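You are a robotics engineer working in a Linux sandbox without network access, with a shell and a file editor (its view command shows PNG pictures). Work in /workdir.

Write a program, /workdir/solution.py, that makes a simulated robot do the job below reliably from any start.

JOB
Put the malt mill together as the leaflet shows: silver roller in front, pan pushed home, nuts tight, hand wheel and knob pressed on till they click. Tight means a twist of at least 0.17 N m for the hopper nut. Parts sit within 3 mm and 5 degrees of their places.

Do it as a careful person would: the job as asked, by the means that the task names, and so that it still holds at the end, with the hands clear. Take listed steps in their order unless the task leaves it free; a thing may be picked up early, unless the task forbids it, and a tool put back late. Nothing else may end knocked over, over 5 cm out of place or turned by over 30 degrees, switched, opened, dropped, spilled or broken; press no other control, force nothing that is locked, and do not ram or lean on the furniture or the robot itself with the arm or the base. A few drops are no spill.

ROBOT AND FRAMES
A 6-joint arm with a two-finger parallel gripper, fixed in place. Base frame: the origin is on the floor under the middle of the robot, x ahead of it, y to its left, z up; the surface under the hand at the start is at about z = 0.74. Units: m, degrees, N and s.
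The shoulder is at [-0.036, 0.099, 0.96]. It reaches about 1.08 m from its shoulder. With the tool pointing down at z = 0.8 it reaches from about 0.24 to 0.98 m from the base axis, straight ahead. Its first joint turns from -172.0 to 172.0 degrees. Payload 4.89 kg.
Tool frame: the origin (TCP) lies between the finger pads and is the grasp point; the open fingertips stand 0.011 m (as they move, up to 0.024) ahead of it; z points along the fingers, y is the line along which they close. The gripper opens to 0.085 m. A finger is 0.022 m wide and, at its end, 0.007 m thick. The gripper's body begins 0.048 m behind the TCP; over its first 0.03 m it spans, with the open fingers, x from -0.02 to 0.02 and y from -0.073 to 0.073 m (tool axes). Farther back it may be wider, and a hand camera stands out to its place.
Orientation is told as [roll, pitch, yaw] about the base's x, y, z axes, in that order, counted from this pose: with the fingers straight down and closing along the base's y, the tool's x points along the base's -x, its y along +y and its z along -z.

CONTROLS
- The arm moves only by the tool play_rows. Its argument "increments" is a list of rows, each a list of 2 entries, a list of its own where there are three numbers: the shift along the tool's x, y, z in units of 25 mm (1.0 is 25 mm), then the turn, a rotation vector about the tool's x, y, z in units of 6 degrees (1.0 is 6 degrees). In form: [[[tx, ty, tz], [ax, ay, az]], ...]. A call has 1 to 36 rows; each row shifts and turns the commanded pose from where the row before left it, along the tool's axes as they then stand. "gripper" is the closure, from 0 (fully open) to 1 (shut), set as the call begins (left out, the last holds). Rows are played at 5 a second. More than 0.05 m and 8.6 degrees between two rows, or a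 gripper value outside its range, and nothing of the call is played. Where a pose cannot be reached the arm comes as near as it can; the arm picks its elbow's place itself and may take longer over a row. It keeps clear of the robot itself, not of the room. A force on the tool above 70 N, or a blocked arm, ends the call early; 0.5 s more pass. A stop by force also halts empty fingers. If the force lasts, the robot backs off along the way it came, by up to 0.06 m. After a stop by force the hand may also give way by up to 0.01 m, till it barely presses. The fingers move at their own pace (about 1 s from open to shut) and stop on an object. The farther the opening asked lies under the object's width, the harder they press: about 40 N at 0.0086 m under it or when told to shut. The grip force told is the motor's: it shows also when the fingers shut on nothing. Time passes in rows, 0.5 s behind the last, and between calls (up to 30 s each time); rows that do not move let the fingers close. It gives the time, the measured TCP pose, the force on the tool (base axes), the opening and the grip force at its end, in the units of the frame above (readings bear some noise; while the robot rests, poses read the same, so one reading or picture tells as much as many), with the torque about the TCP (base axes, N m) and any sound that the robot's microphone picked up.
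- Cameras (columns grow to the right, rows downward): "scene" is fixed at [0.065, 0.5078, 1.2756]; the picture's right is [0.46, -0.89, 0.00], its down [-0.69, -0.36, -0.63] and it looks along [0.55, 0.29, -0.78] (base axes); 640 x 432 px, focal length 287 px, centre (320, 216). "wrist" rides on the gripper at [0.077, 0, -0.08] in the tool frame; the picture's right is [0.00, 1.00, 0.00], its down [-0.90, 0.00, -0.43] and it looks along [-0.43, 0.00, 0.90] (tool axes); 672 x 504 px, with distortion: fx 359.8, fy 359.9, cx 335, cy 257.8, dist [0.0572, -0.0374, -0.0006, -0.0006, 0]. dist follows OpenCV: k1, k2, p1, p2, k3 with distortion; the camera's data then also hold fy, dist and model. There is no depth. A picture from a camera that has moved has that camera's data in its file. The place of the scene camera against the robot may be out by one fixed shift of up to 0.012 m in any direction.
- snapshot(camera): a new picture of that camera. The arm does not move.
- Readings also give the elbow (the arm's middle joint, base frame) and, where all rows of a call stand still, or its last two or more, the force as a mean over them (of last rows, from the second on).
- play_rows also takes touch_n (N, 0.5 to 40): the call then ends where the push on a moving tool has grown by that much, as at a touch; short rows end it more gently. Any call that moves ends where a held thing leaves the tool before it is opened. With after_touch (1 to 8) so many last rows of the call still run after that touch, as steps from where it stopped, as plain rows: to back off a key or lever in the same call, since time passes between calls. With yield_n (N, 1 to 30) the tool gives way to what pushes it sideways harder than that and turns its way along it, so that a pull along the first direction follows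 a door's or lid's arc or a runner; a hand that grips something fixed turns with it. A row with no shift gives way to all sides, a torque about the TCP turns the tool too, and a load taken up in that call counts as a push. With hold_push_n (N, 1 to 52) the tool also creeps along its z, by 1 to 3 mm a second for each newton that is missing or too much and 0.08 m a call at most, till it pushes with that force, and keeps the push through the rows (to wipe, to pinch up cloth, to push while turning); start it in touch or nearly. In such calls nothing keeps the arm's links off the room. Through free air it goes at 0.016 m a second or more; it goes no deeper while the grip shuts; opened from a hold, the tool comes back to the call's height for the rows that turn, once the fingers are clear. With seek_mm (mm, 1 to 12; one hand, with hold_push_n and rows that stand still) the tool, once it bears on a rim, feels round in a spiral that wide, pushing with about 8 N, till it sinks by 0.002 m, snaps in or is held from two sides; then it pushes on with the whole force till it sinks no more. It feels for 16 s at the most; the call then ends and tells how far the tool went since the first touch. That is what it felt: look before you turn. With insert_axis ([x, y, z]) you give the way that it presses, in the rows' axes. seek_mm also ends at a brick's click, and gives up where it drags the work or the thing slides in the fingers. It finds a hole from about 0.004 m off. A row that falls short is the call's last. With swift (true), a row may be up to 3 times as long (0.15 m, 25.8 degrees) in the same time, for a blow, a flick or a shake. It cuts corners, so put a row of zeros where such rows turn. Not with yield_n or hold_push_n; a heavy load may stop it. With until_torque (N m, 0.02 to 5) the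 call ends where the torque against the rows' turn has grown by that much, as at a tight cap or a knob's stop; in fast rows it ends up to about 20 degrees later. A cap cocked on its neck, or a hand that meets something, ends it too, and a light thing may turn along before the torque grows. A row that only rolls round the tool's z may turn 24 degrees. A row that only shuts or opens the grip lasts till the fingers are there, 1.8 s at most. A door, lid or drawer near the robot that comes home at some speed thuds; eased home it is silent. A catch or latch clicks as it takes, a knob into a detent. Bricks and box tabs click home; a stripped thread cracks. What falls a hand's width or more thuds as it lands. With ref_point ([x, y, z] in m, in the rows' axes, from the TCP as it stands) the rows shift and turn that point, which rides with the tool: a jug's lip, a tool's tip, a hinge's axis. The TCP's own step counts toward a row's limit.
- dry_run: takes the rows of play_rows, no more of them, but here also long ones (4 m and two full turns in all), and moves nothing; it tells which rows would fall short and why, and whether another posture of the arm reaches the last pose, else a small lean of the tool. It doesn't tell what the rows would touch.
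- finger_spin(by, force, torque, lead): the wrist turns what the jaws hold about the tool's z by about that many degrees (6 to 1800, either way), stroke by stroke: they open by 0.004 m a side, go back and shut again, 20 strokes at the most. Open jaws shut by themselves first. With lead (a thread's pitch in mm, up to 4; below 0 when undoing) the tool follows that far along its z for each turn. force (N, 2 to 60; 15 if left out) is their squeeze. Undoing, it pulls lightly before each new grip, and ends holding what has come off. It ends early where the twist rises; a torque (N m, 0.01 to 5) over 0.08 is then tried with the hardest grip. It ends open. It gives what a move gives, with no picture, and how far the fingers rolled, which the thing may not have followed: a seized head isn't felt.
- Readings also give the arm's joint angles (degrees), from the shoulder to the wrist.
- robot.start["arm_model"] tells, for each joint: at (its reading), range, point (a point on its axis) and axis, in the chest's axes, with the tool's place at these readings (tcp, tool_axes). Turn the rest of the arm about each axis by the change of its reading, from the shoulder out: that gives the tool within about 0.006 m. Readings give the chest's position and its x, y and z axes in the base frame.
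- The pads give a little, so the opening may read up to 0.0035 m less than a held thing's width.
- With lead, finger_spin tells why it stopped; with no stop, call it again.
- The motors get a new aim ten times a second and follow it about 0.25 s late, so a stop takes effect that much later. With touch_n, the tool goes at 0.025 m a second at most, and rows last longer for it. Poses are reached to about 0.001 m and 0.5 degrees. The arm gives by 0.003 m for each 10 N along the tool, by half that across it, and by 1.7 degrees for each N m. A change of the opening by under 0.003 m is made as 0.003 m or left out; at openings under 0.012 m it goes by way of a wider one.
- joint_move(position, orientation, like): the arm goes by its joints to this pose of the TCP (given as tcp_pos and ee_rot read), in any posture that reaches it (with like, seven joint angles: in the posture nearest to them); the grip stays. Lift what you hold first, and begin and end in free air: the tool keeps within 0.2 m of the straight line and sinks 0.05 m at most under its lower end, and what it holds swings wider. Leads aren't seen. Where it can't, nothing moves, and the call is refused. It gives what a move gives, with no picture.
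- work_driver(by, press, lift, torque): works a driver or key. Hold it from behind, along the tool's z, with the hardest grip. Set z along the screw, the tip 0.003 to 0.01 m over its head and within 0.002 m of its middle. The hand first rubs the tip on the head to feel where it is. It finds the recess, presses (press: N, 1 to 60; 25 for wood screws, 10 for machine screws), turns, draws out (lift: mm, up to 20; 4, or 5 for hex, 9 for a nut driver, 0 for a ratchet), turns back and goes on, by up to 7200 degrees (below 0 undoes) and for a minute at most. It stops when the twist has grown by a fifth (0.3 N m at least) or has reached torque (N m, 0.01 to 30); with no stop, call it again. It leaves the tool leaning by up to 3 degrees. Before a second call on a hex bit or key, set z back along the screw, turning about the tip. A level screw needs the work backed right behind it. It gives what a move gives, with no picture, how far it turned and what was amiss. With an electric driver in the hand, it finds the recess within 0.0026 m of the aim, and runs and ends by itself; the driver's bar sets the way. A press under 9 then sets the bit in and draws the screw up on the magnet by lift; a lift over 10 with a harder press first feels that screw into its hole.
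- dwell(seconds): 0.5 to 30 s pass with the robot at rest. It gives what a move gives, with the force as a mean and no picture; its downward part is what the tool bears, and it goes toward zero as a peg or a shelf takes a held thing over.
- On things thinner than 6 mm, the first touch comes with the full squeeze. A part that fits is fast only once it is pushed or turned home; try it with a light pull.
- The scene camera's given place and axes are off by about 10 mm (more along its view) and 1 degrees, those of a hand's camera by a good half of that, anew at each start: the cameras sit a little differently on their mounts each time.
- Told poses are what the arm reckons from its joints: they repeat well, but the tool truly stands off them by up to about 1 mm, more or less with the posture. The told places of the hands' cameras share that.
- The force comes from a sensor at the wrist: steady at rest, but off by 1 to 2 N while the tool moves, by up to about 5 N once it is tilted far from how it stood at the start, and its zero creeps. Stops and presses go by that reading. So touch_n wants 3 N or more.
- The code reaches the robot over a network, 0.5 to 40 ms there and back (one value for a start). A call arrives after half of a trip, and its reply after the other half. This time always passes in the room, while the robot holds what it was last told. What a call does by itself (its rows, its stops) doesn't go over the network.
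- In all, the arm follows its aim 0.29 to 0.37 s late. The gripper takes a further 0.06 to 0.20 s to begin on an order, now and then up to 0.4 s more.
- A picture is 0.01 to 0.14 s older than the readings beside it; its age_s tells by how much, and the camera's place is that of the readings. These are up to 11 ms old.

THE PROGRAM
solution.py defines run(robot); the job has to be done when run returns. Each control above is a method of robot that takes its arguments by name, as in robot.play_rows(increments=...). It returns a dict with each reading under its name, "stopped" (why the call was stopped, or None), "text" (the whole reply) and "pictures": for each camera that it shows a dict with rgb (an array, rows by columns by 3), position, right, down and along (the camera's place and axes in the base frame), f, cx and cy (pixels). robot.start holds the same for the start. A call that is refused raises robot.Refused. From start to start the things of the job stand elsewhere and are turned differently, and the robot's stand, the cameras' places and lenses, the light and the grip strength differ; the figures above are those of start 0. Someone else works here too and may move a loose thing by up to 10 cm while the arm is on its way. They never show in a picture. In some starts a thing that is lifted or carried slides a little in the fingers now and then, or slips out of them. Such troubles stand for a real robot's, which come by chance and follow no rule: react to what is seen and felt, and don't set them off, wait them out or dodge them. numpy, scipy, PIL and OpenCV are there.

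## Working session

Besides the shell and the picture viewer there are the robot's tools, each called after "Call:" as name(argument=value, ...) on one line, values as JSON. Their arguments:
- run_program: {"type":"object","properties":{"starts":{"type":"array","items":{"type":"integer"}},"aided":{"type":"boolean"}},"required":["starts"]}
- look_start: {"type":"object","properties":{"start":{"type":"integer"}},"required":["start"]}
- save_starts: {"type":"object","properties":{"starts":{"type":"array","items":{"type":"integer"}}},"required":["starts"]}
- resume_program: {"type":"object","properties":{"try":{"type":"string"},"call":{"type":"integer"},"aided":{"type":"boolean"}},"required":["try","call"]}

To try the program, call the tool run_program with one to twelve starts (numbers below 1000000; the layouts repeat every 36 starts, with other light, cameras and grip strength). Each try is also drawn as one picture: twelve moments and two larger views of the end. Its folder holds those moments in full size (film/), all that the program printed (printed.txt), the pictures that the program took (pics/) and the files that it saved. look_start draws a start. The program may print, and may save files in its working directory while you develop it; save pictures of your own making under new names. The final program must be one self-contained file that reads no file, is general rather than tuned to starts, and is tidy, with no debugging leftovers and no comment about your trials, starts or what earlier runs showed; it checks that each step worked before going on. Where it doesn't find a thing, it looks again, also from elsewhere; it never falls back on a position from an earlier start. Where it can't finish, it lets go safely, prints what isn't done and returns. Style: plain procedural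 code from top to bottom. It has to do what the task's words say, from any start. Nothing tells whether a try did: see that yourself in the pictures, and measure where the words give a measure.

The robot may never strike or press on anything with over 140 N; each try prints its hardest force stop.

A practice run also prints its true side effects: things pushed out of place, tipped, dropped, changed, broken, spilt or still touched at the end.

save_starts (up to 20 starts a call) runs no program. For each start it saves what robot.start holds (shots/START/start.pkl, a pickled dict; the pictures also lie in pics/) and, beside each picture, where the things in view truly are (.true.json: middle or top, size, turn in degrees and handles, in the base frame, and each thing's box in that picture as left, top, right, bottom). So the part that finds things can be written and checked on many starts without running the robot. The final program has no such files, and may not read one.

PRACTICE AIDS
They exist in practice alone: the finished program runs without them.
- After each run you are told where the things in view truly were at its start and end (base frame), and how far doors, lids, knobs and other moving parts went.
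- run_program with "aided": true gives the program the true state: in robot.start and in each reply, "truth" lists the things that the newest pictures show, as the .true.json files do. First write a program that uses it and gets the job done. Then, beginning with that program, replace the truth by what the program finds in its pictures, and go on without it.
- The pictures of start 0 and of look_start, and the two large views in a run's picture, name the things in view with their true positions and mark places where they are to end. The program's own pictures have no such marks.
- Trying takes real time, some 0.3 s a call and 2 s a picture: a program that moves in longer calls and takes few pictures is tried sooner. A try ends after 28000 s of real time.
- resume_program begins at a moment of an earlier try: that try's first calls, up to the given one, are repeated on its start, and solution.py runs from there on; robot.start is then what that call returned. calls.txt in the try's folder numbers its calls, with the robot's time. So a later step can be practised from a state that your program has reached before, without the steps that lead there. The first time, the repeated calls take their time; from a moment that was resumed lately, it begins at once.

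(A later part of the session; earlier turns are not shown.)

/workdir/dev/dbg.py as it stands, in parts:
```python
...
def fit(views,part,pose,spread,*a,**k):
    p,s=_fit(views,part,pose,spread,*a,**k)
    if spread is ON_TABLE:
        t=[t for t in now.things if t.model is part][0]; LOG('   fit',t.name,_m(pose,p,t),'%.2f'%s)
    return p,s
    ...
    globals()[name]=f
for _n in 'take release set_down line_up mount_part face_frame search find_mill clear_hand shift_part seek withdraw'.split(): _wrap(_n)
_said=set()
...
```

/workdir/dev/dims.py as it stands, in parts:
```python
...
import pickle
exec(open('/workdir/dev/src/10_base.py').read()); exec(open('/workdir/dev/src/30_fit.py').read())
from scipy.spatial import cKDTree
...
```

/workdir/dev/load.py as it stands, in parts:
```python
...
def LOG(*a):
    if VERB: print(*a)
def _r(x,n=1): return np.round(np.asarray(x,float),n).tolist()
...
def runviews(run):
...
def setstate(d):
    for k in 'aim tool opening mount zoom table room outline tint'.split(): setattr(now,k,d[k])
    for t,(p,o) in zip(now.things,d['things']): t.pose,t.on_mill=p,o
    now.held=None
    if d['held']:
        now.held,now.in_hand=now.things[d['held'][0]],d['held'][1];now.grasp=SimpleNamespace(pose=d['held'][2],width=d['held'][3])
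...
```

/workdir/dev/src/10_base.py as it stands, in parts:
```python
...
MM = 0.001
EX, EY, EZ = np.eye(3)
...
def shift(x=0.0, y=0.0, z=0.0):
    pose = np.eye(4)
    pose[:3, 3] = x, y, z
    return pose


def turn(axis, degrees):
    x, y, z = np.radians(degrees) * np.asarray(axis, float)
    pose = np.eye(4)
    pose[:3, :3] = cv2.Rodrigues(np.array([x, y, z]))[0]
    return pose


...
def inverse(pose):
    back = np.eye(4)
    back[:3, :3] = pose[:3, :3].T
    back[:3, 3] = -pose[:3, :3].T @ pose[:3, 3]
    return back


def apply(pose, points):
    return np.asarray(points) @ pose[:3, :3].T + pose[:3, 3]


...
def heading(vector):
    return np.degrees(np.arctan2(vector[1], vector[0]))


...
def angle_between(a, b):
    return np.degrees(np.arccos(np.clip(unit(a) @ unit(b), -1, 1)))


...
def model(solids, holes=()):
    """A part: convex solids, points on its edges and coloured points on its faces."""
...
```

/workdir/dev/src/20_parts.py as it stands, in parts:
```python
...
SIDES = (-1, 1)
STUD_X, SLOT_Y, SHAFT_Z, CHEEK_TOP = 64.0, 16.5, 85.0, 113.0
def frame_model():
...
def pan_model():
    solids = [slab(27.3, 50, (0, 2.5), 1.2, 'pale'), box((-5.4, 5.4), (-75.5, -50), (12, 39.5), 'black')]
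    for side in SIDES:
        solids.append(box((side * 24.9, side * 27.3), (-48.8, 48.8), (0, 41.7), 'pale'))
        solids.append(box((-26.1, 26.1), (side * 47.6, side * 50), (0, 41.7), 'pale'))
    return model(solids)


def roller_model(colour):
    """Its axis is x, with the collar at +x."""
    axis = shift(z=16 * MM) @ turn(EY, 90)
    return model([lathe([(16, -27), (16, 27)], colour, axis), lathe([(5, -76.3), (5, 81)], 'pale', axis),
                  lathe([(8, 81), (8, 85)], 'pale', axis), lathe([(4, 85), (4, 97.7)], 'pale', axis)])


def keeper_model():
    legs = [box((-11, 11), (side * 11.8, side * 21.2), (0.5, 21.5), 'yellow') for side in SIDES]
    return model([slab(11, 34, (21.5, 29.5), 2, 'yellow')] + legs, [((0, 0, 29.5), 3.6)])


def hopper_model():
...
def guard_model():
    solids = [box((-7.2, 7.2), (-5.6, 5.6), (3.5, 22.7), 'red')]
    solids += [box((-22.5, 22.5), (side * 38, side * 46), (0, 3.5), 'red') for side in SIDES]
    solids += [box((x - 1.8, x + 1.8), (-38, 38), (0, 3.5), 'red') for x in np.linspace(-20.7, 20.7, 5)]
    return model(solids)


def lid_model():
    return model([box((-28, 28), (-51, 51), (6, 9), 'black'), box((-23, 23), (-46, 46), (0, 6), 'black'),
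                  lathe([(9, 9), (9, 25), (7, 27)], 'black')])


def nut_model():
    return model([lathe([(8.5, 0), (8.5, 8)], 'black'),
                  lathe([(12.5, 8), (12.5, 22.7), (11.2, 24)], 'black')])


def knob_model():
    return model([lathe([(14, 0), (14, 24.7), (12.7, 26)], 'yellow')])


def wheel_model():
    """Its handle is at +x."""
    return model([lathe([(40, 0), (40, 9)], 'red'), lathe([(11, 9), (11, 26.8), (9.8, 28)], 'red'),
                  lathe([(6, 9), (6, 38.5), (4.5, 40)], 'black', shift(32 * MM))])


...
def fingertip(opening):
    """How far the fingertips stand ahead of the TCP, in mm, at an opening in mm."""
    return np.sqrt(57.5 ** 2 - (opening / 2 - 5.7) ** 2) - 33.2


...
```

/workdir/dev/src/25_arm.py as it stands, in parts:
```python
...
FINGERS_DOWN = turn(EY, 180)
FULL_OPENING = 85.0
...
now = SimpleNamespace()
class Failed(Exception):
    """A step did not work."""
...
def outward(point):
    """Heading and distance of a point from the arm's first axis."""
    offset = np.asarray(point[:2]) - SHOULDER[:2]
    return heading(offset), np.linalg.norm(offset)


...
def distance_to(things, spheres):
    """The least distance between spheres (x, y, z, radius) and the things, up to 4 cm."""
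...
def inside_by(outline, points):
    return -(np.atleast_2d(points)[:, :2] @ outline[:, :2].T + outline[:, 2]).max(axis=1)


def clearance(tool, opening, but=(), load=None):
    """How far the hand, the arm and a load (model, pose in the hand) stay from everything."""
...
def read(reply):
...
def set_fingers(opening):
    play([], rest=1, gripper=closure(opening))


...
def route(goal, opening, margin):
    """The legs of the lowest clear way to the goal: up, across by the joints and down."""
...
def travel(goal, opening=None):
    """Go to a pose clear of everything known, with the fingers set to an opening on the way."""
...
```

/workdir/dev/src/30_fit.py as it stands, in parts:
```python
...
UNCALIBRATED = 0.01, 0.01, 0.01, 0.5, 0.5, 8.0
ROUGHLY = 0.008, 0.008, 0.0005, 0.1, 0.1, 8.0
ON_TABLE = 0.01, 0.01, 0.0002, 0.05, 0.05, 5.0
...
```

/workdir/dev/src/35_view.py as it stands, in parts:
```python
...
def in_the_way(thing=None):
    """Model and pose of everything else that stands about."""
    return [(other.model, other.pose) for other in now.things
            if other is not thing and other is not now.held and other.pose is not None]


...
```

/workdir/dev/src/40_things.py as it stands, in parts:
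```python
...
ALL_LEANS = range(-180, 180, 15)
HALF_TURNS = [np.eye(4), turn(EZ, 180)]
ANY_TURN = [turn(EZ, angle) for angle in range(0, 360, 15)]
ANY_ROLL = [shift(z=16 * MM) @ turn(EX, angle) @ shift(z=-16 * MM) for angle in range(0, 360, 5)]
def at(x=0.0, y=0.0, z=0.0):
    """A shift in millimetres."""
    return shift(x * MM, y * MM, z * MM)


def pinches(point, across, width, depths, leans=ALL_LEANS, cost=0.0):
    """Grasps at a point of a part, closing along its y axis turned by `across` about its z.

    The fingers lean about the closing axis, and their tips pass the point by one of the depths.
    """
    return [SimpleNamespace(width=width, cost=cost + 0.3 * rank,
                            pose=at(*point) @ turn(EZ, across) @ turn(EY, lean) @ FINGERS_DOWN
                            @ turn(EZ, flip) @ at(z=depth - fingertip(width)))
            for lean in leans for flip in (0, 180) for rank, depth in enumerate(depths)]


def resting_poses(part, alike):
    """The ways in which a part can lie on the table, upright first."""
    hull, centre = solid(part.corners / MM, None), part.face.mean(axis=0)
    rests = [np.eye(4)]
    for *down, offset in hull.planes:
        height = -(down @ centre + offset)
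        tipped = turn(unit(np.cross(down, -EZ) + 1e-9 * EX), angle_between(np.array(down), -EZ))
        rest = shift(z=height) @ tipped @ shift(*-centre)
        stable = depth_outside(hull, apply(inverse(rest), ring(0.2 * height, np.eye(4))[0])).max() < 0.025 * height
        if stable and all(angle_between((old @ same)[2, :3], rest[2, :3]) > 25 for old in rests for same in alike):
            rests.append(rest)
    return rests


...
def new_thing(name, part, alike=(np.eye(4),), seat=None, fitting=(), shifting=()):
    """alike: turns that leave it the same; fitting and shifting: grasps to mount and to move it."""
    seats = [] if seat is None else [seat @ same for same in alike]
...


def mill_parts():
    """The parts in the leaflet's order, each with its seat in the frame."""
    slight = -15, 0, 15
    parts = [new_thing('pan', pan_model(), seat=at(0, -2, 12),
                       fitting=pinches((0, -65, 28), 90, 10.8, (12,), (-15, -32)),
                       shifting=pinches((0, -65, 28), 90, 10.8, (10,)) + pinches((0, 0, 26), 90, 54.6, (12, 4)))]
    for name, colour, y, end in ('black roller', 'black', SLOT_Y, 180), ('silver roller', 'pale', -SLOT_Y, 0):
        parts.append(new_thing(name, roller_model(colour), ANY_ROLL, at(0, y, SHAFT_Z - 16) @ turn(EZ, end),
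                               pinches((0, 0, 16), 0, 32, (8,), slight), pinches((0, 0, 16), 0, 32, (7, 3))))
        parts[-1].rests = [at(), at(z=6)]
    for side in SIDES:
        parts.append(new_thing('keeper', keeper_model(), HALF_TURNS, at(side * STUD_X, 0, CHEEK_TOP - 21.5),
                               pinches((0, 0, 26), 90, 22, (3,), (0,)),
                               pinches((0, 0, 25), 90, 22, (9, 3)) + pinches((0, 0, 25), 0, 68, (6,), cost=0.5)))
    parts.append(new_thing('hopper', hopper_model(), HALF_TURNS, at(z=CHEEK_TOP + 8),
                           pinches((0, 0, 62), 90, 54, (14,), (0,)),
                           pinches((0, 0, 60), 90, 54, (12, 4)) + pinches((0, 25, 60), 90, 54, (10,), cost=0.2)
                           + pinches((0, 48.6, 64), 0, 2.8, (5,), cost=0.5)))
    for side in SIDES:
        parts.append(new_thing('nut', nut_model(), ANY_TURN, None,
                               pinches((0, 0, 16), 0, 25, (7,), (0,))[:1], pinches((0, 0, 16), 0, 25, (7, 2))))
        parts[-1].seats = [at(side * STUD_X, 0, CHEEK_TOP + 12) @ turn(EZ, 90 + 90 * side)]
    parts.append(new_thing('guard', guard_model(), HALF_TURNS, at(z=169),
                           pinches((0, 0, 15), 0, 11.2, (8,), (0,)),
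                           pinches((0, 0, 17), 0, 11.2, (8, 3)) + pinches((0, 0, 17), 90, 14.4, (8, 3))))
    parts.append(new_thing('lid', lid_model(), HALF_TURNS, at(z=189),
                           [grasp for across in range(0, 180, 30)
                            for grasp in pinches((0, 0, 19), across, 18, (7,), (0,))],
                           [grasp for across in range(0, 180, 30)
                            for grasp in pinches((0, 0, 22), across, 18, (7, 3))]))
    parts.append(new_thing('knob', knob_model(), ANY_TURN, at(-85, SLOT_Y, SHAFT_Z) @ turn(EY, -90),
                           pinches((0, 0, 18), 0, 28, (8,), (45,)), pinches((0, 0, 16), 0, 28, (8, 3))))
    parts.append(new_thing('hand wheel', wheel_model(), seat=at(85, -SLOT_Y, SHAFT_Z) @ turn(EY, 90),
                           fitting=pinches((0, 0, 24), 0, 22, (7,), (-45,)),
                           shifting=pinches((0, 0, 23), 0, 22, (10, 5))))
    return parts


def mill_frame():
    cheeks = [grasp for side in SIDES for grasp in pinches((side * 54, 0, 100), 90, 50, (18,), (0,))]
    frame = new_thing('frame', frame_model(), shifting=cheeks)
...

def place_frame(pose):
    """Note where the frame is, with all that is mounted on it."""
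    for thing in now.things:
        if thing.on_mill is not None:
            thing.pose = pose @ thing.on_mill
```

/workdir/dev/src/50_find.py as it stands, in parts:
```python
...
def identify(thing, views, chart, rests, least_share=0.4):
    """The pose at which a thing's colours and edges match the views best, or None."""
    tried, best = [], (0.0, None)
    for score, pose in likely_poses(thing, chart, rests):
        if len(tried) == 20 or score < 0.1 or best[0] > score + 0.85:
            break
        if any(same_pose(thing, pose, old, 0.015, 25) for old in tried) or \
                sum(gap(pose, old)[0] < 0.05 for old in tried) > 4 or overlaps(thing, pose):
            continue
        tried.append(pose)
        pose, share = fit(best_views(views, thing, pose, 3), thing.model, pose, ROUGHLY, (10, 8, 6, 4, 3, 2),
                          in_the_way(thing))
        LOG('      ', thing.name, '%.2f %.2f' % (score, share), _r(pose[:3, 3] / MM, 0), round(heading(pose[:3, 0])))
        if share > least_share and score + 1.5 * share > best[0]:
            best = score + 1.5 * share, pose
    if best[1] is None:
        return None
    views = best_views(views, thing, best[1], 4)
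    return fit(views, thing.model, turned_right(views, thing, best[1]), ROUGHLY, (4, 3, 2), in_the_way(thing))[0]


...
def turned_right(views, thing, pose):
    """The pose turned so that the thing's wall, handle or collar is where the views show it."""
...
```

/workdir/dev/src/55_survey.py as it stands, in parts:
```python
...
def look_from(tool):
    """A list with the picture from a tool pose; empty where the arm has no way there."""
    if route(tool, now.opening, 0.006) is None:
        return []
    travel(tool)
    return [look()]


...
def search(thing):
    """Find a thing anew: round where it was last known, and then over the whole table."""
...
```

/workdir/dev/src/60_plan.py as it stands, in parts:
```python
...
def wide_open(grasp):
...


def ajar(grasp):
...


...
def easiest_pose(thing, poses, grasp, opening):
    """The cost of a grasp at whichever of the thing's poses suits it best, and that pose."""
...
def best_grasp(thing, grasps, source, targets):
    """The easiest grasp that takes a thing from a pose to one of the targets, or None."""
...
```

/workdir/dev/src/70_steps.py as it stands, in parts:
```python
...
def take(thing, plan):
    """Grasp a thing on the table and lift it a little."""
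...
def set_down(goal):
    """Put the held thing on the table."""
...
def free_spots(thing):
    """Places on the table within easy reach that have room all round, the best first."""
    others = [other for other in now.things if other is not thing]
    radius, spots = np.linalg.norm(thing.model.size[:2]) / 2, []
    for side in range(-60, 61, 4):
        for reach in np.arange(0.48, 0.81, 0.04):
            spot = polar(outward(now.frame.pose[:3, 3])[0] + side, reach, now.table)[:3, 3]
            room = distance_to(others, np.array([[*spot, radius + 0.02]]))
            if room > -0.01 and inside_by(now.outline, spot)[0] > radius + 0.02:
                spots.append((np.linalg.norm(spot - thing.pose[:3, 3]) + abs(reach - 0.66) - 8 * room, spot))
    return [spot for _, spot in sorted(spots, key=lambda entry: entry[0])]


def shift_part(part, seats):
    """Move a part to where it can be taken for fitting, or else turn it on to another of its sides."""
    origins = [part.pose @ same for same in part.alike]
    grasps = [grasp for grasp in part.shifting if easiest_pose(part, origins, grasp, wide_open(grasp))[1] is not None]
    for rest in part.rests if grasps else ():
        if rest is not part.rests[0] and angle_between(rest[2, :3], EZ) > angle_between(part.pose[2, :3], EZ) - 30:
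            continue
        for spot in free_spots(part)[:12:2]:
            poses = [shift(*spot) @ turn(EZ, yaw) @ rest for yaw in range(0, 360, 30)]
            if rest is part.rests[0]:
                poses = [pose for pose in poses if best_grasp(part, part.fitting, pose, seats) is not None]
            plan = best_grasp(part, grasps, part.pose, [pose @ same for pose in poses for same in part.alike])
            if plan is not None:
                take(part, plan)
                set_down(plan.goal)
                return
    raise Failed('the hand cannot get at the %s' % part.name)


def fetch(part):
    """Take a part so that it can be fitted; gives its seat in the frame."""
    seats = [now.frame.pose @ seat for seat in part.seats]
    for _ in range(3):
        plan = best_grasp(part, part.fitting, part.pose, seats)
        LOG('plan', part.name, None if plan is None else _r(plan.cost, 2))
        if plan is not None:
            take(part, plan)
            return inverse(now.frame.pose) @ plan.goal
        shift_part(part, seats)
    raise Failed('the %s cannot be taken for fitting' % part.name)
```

View /workdir/dev/v.png

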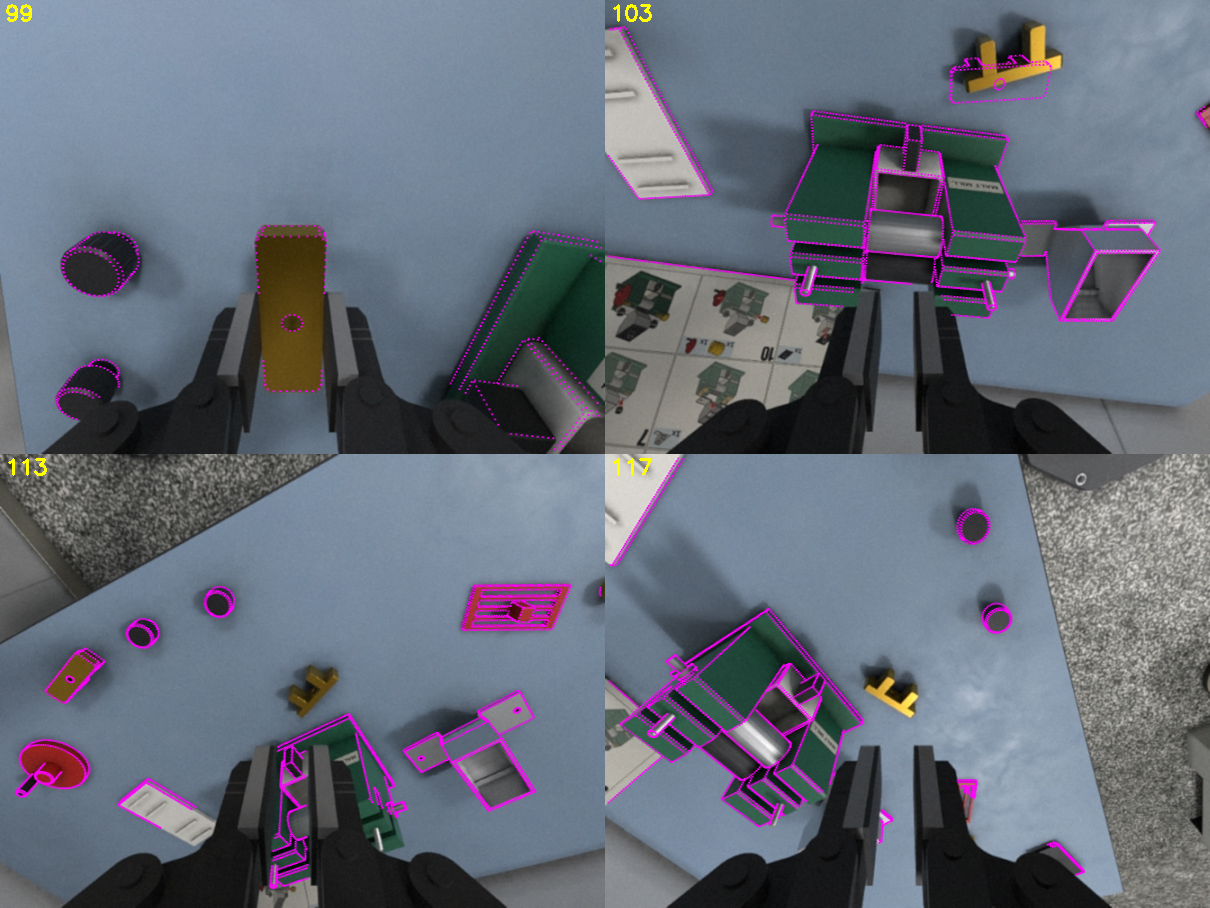

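```bash
cd /workdir && python3 - <<'E'
p='/workdir/dev/src/40_things.py';s=open(p).read()
a=s.index("def pinches");b=s.index("def resting_poses")
s=s[:a]+'''def pinches(point, across, width, depths, leans=ALL_LEANS, cost=0.0):
    """Grasps at a point of a part that close along the y axis of the turn `across`.

    The fingers lean about the closing axis, and their tips pass the point by one of the depths.
    """
    return [SimpleNamespace(width=width, cost=cost + 0.3 * rank,
                            pose=at(*point) @ across @ turn(EY, lean) @ FINGERS_DOWN @ flip
                            @ at(z=depth - fingertip(width)))
            for lean in leans for flip in HALF_TURNS for rank, depth in enumerate(depths)]


def rim_pinches(points, thickness, depth=5):
    """Grasps that take a plate by its two faces."""
    return [grasp for point in points for grasp in pinches(point, ALONG_Z, thickness, (depth,), cost=1.0)]


'''+s[b:]
a=s.index("def mill_parts");b=s.index("def place_frame")
s=s[:a]+'''def mill_parts():
    """The parts in the leaflet's order, each with its seat in the frame."""
    parts = [new_thing('pan', pan_model(), seat=at(0, -2, 12),
                       fitting=pinches((0, -65, 28), ALONG_X, 10.8, (12,), (-15, -32)),
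                       shifting=pinches((0, -65, 28), ALONG_X, 10.8, (10,)) + pinches((0, 0, 26), ALONG_X, 54.6, (12, 4))
                       + pinches((0, 48.8, 33), ALONG_Y, 2.4, (6,), cost=1.0))]
    for name, colour, y, end in ('black roller', 'black', SLOT_Y, 180), ('silver roller', 'pale', -SLOT_Y, 0):
        parts.append(new_thing(name, roller_model(colour), ANY_ROLL, at(0, y, SHAFT_Z - 16) @ turn(EZ, end),
                               pinches((0, 0, 16), ALONG_Y, 32, (8,), (-15, 0, 15)),
                               pinches((0, 0, 16), ALONG_Y, 32, (7, 3), range(-45, 46, 15))))
        parts[-1].rests = [at(), at(z=6)]
    for side in SIDES:
        parts.append(new_thing('keeper', keeper_model(), HALF_TURNS, at(side * STUD_X, 0, CHEEK_TOP - 21.5),
                               pinches((0, 0, 26), ALONG_X, 22, (3,), (0,)),
                               pinches((0, 0, 25), ALONG_X, 22, (9, 3))
                               + pinches((0, 0, 25.5), ALONG_Y, 68, (7, 3), cost=0.5)
                               + rim_pinches([(0, 17, 15)], 29) + rim_pinches([(0, 31, 25.5)], 8)))
    parts.append(new_thing('hopper', hopper_model(), HALF_TURNS, at(z=CHEEK_TOP + 8),
                           pinches((0, 0, 62), ALONG_X, 54, (14,), (0,)),
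                           pinches((0, 0, 60), ALONG_X, 54, (12, 4)) + pinches((0, 25, 60), ALONG_X, 54, (10,), cost=0.2)
                           + pinches((0, 48.6, 64), ALONG_Y, 2.8, (5,), cost=0.5)
                           + pinches((60, 0, 2), ALONG_Y, 48, (6,), cost=1.0)))
    for side in SIDES:
        parts.append(new_thing('nut', nut_model(), ANY_TURN, at(side * STUD_X, 0, CHEEK_TOP + 12),
                               pinches((0, 0, 16), ALONG_Y, 25, (7,), (0,))[:1],
                               pinches((0, 0, 16), ALONG_Y, 25, (7, 3))))
        parts[-1].seats = [parts[-1].seats[0] @ turn(EZ, 90 + 90 * side)]
    parts.append(new_thing('guard', guard_model(), HALF_TURNS, at(z=169),
                           pinches((0, 0, 15), ALONG_Y, 11.2, (8,), (0,)),
                           pinches((0, 0, 17), ALONG_Y, 11.2, (8, 3)) + pinches((0, 0, 17), ALONG_X, 14.4, (8, 3))
                           + pinches((0, 36, 2), ALONG_X, 45, (5,), cost=1.0)
                           + rim_pinches([(0, 42, 1.7), (16, 36, 1.7), (-16, 36, 1.7)], 3.5)))
    all_round = [turn(EZ, angle) for angle in range(0, 180, 30)]
    parts.append(new_thing('lid', lid_model(), HALF_TURNS, at(z=189),
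                           [grasp for across in all_round for grasp in pinches((0, 0, 19), across, 18, (7,), (0,))],
                           [grasp for across in all_round for grasp in pinches((0, 0, 22), across, 18, (7, 3))]
                           + pinches((0, 36, 7.5), ALONG_X, 56, (5,), cost=1.0)
                           + rim_pinches([(0, 41, 4.5), (18, 25, 4.5), (-18, 25, 4.5)], 9)))
    parts.append(new_thing('knob', knob_model(), ANY_TURN, at(-85, SLOT_Y, SHAFT_Z) @ turn(EY, -90),
                           pinches((0, 0, 18), ALONG_Y, 28, (8,), (45,)), pinches((0, 0, 15), ALONG_Y, 28, (8, 3))))
    parts.append(new_thing('hand wheel', wheel_model(), seat=at(85, -SLOT_Y, SHAFT_Z) @ turn(EY, 90),
                           fitting=pinches((0, 0, 24), ALONG_Y, 22, (7,), (-45,)),
                           shifting=[grasp for across in all_round for grasp in pinches((0, 0, 23), across, 22, (10, 5))]
                           + rim_pinches([(-30, 0, 4.5), (-8, 29, 4.5), (-8, -29, 4.5)], 9)))
    return parts


def mill_frame():
    cheeks = [grasp for side in SIDES for grasp in pinches((side * 54, 0, 100), ALONG_X, 50, (18,), (0,))]
    frame = new_thing('frame', frame_model(), shifting=cheeks)
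    frame.on_mill, frame.rests = np.eye(4), frame.rests[:1]
    return frame


'''+s[b:]
s=s.replace("HALF_TURNS = [","ALONG_X, ALONG_Y, ALONG_Z = turn(EZ, 90), np.eye(4), turn(EX, 90)\nHALF_TURNS = [")
open(p,'w').write(s)

p='/workdir/dev/src/70_steps.py';s=open(p).read()
a=s.index("def shift_part");b=s.index("def fetch")
s=s[:a]+'''def set_straighter(part, pose):
    """Poses in which to let go of a part so that it settles more upright, the best first.

    The last is the way it lies now. All touch z = 0 under the origin and lean towards -x.
    """
    tilt, found = angle_between(pose[:3, 2], EZ), []
    for side in [heading(pose[:3, 2])] if tilt < 170 else heading(pose[:3, 0]) + np.arange(0, 360, 90):
        for left in [angle for angle in (0, 20, 45, 70, 90, 110, 135) if angle < tilt - 25] + [tilt]:
            turned = turn(EY, tilt - left) @ turn(EZ, 180 - side) @ shift(*-apply(pose, part.face.mean(axis=0))) @ pose
            corners = apply(turned, part.corners)
            feet = corners[corners[:, 2] < corners[:, 2].min() + MM]
            if feet[:, 0].min() < 0 or left == tilt:
                found.append((left, shift(z=-corners[:, 2].min()) @ turned))
    return [pose for _, pose in sorted(found, key=lambda entry: entry[0])]


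def plan_shift(part, seats):
    """A move that brings a part nearer to being taken for fitting: upright, in free space and in reach."""
    origins = [part.pose @ same for same in part.alike]
    lying = max(origins, key=lambda pose: pose[2, 2])
    holds = [(grasp, *easiest_pose(part, origins, grasp, wide_open(grasp))) for grasp in part.shifting]
    holds = sorted((hold for hold in holds if hold[2] is not None), key=lambda hold: hold[0].cost + hold[1])
    spots = free_spots(part)
    for rest in set_straighter(part.model, lying) if holds else ():
        for spot in spots:
            yaws = range(0, 360, 30) if rest[2, 2] > 0.99 else range(-90, 91, 30)
            places = [shift(*spot) @ turn(EZ, outward(spot)[0] + yaw) @ rest for yaw in yaws]
            if rest[2, 2] > 0.99:
                places = [place for place in places if best_grasp(part, part.fitting, place, seats) is not None]
            for grasp, _, origin in holds if places else ():
                goal = easiest_pose(part, [place @ inverse(lying) @ origin for place in places], grasp, ajar(grasp))[1]
                if goal is not None:
                    return SimpleNamespace(grasp=grasp, origin=origin, goal=goal)
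    raise Failed('the hand cannot get at the %s' % part.name)


'''+s[b:]
a=s.index("def fetch")
s=s[:a]+'''def fetch(part):
    """Take a part so that it can be fitted, after moving or righting it if need be; gives its seat."""
    seats = [now.frame.pose @ seat for seat in part.seats]
    for _ in range(6):
        plan = best_grasp(part, part.fitting, part.pose, seats)
        LOG('plan', part.name, None if plan is None else _r(plan.cost, 2))
        if plan is not None:
            take(part, plan)
            return inverse(now.frame.pose) @ plan.goal
        plan = plan_shift(part, seats)
        take(part, plan)
        set_down(plan.goal)
        search(part)
    raise Failed('the %s cannot be taken for fitting' % part.name)
'''
s=s.replace("""    return [spot for _, spot in sorted(spots, key=lambda entry: entry[0])]
""","""    chosen = []
    for _, spot in sorted(spots, key=lambda entry: entry[0]):
        if all(np.linalg.norm(spot - other) > 0.09 for other in chosen):
            chosen.append(spot)
    return chosen[:4]
""").replace("Places on the table within easy reach that have room all round, the best first.","A few places on the table within easy reach that have room all round, the best first.")
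s=s.replace("""            room = distance_to(others, np.array([[*spot, radius + 0.02]]))
            if room > -0.01 and inside_by(now.outline, spot)[0] > radius + 0.02:
                spots.append((np.linalg.norm(spot - thing.pose[:3, 3]) + abs(reach - 0.66) - 8 * room, spot))
""","""            room = distance_to(others, np.array([[*spot, radius + 0.04]])) + 0.04
            if room > 0.012 and inside_by(now.outline, spot)[0] > radius + 0.04:
                spots.append((np.linalg.norm(spot - thing.pose[:3, 3]) + abs(reach - 0.66) - 6 * room, spot))
""")
open(p,'w').write(s)

p='/workdir/dev/src/50_find.py';s=open(p).read()
s=s.replace("""    return fit(views, thing.model, turned_right(views, thing, best[1]), ROUGHLY, (4, 3, 2), in_the_way(thing))[0]
""","""    pose = fit(views, thing.model, turned_right(views, thing, best[1]), ROUGHLY, (4, 3), in_the_way(thing))[0]
    lowest = [apply(p, thing.model.corners)[:, 2].min() for p in [shift(z=-now.table) @ pose] + rests]
    sink = min(np.array(lowest[1:]) - lowest[0], key=abs)
    pose = shift(z=sink if abs(sink) < 3.5 * MM else 0) @ pose
    return fit(views, thing.model, pose, ON_TABLE, (3, 2), in_the_way(thing))[0]
""")
open(p,'w').write(s)
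p='/workdir/dev/src/30_fit.py';s=open(p).read()
s=s.replace("ROUGHLY = 0.008, 0.008, 0.0005, 0.1, 0.1, 8.0","ROUGHLY = 0.008, 0.008, 0.002, 0.1, 0.1, 8.0")
open(p,'w').write(s)
p='/workdir/dev/src/55_survey.py';s=open(p).read()
s=s.replace("""    if route(tool, now.opening, 0.006) is None:
        return []
    travel(tool)
""","""    if clearance(tool, FULL_OPENING) < 0.01 or route(tool, now.opening, 0.006) is None:
        return []
    travel(tool)
    if now.opening < FULL_OPENING - 5:
        set_fingers(FULL_OPENING)
""")
open(p,'w').write(s)
p='/workdir/dev/dbg.py';s=open(p).read()
s=s.replace("shift_part","plan_shift")
open(p,'w').write(s)
E
cat > dev/t8.py <<'E'
exec(open('/workdir/dev/load.py').read())
V=runviews('025');setstate(V[103]);now.held=None
rng=np.random.default_rng(int(sys.argv[1]))
for part in now.parts:
    if part.name in('silver roller',) or part is now.parts[4] or part is now.parts[7]: continue
    keep=part.pose,part.on_mill;part.on_mill=None
    for k,rest in enumerate(part.rests):
        if k==0: continue
        part.pose=shift(0.33,0.52,now.table)@turn(EZ,rng.uniform(0,360))@rest
        if part.name in('hopper','pan','black roller'): part.pose=shift(-.02,-0.03)@part.pose
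        seats=[now.frame.pose@s for s in part.seats];out=[];t0=time.time()
        hold=[(t,t.pose) for t in now.parts if t.on_mill is not None]
        if part.name in('pan','black roller'):
            for t,_ in hold: t.pose=None
        for _ in range(5):
            out.append('t%d'%angle_between(part.pose[:3,2],EZ))
            if best_grasp(part,part.fitting,part.pose,seats) is not None: out.append('FIT');break
            try: plan=plan_shift(part,seats)
            except Failed: out.append('STUCK');break
            g=plan.goal;out.append('(w%d l%d>%d rel%d)'%(plan.grasp.width,angle_between((plan.origin@plan.grasp.pose)[:3,2],-EZ),angle_between((g@plan.grasp.pose)[:3,2],-EZ),angle_between(g[:3,2],EZ)))
            tilt=angle_between(g[:3,2],EZ)
            c=[(angle_between((r@m)[2,:3],g[2,:3]),r@m) for r in part.rests for m in part.alike if angle_between(r[2,:3],EZ)<tilt+3]
            r=min(c,key=lambda x:x[0])[1]
            yaw=max(range(0,360,5),key=lambda y:np.trace((turn(EZ,y)@r)[:3,:3].T@g[:3,:3]))
            part.pose=shift(*apply(g,part.model.face.mean(0))[:2],now.table)@turn(EZ,yaw)@r
        for t,p in hold: t.pose=p
        print(part.name,k,' '.join(out),'%.0fs'%(time.time()-t0))
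    part.pose,part.on_mill=keep
E
python3 dev/t8.py 1
```

```text
pan 1 t89 (w2 l59>30 rel0) t0 FIT 0s
pan 2 t179 (w54 l44>64 rel70) t0 FIT 3s
pan 3 t89 (w10 l30>60 rel0) t0 FIT 0s
pan 4 t89 STUCK 0s
black roller 1 t0 FIT 0s
keeper 1 t89 (w68 l15>55 rel20) t0 FIT 1s
keeper 2 t58 FIT 0s
keeper 3 t179 (w68 l15>54 rel110) t89 (w68 l30>60 rel0) t0 FIT 5s
hopper 1 t124 (w48 l49>55 rel20) t0 FIT 1s
hopper 2 t60 FIT 0s
hopper 3 t179 (w54 l45>44 rel90) t60 (w54 l0>60 rel0) t0 FIT 3s
nut 1 t89 (w25 l7>7 rel89) t89 (w25 l30>60 rel0) t0 FIT 3s
nut 2 t179 (w25 l0>0 rel179) t179 (w25 l0>0 rel179) t179 (w25 l0>0 rel179) t179 (w25 l30>59 rel90) t89 (w25 l30>60 rel0) 21s
guard 1 t128 (w3 l38>45 rel45) t0 FIT 1s
guard 2 t154 (w45 l19>64 rel70) t0 FIT 1s
guard 3 t179 (w45 l45>64 rel70) t0 FIT 4s
lid 1 t139 (w9 l49>44 rel45) t0 FIT 5s
lid 2 t179 (w56 l45>64 rel70) t0 FIT 18s
knob 1 t89 (w28 l30>60 rel0) t0 FIT 3s
knob 2 t179 (w28 l29>41 rel110) t89 (w28 l30>60 rel0) t0 FIT 32s
hand wheel 1 t162 STUCK 0s
hand wheel 2 t147 (w9 l58>45 rel45) t0 FIT 1s
hand wheel 3 t147 (w9 l59>48 rel45) t0 FIT 1s
hand wheel 4 t93 FIT 0s
```

```bash
cd /workdir && ls && ls dev dev/src && wc -l dev/src/* && cat dev/build.sh
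```

```text
dev
pics
runs
shots
solution.py
start0
dev:
build.sh
cal0.pkl
cal17.pkl
d1.py
d2.py
d3.py
dbg.py
dims.py
e1.py
e2.py
e3.py
e4.py
e5.py
e6.py
e7.py
e7h.py
e8.py
geo.py
lay.py
lg.sh
lib0.py
load.py
mont.py
raw.py
scenes0.png
scenes1.png
scenes2.png
show.py
src
t1.py
t2.py
t3.py
t4.py
t5.py
t6.py
t7.py
t8.py
v.png
v2.png

dev/src:
10_base.py
20_parts.py
25_arm.py
30_fit.py
35_view.py
40_things.py
50_find.py
55_survey.py
60_plan.py
65_frame.py
70_steps.py
80_mount.py
  218 dev/src/10_base.py
  123 dev/src/20_parts.py
  265 dev/src/25_arm.py
  133 dev/src/30_fit.py
   83 dev/src/35_view.py
  116 dev/src/40_things.py
  225 dev/src/50_find.py
  131 dev/src/55_survey.py
   63 dev/src/60_plan.py
   44 dev/src/65_frame.py
  151 dev/src/70_steps.py
  216 dev/src/80_mount.py
 1768 total
#!/bin/bash
cd /workdir; cat dev/src/*.py "$@" > solution.py; python3 -c "import ast;ast.parse(open('solution.py').read())"; wc -l solution.py
```

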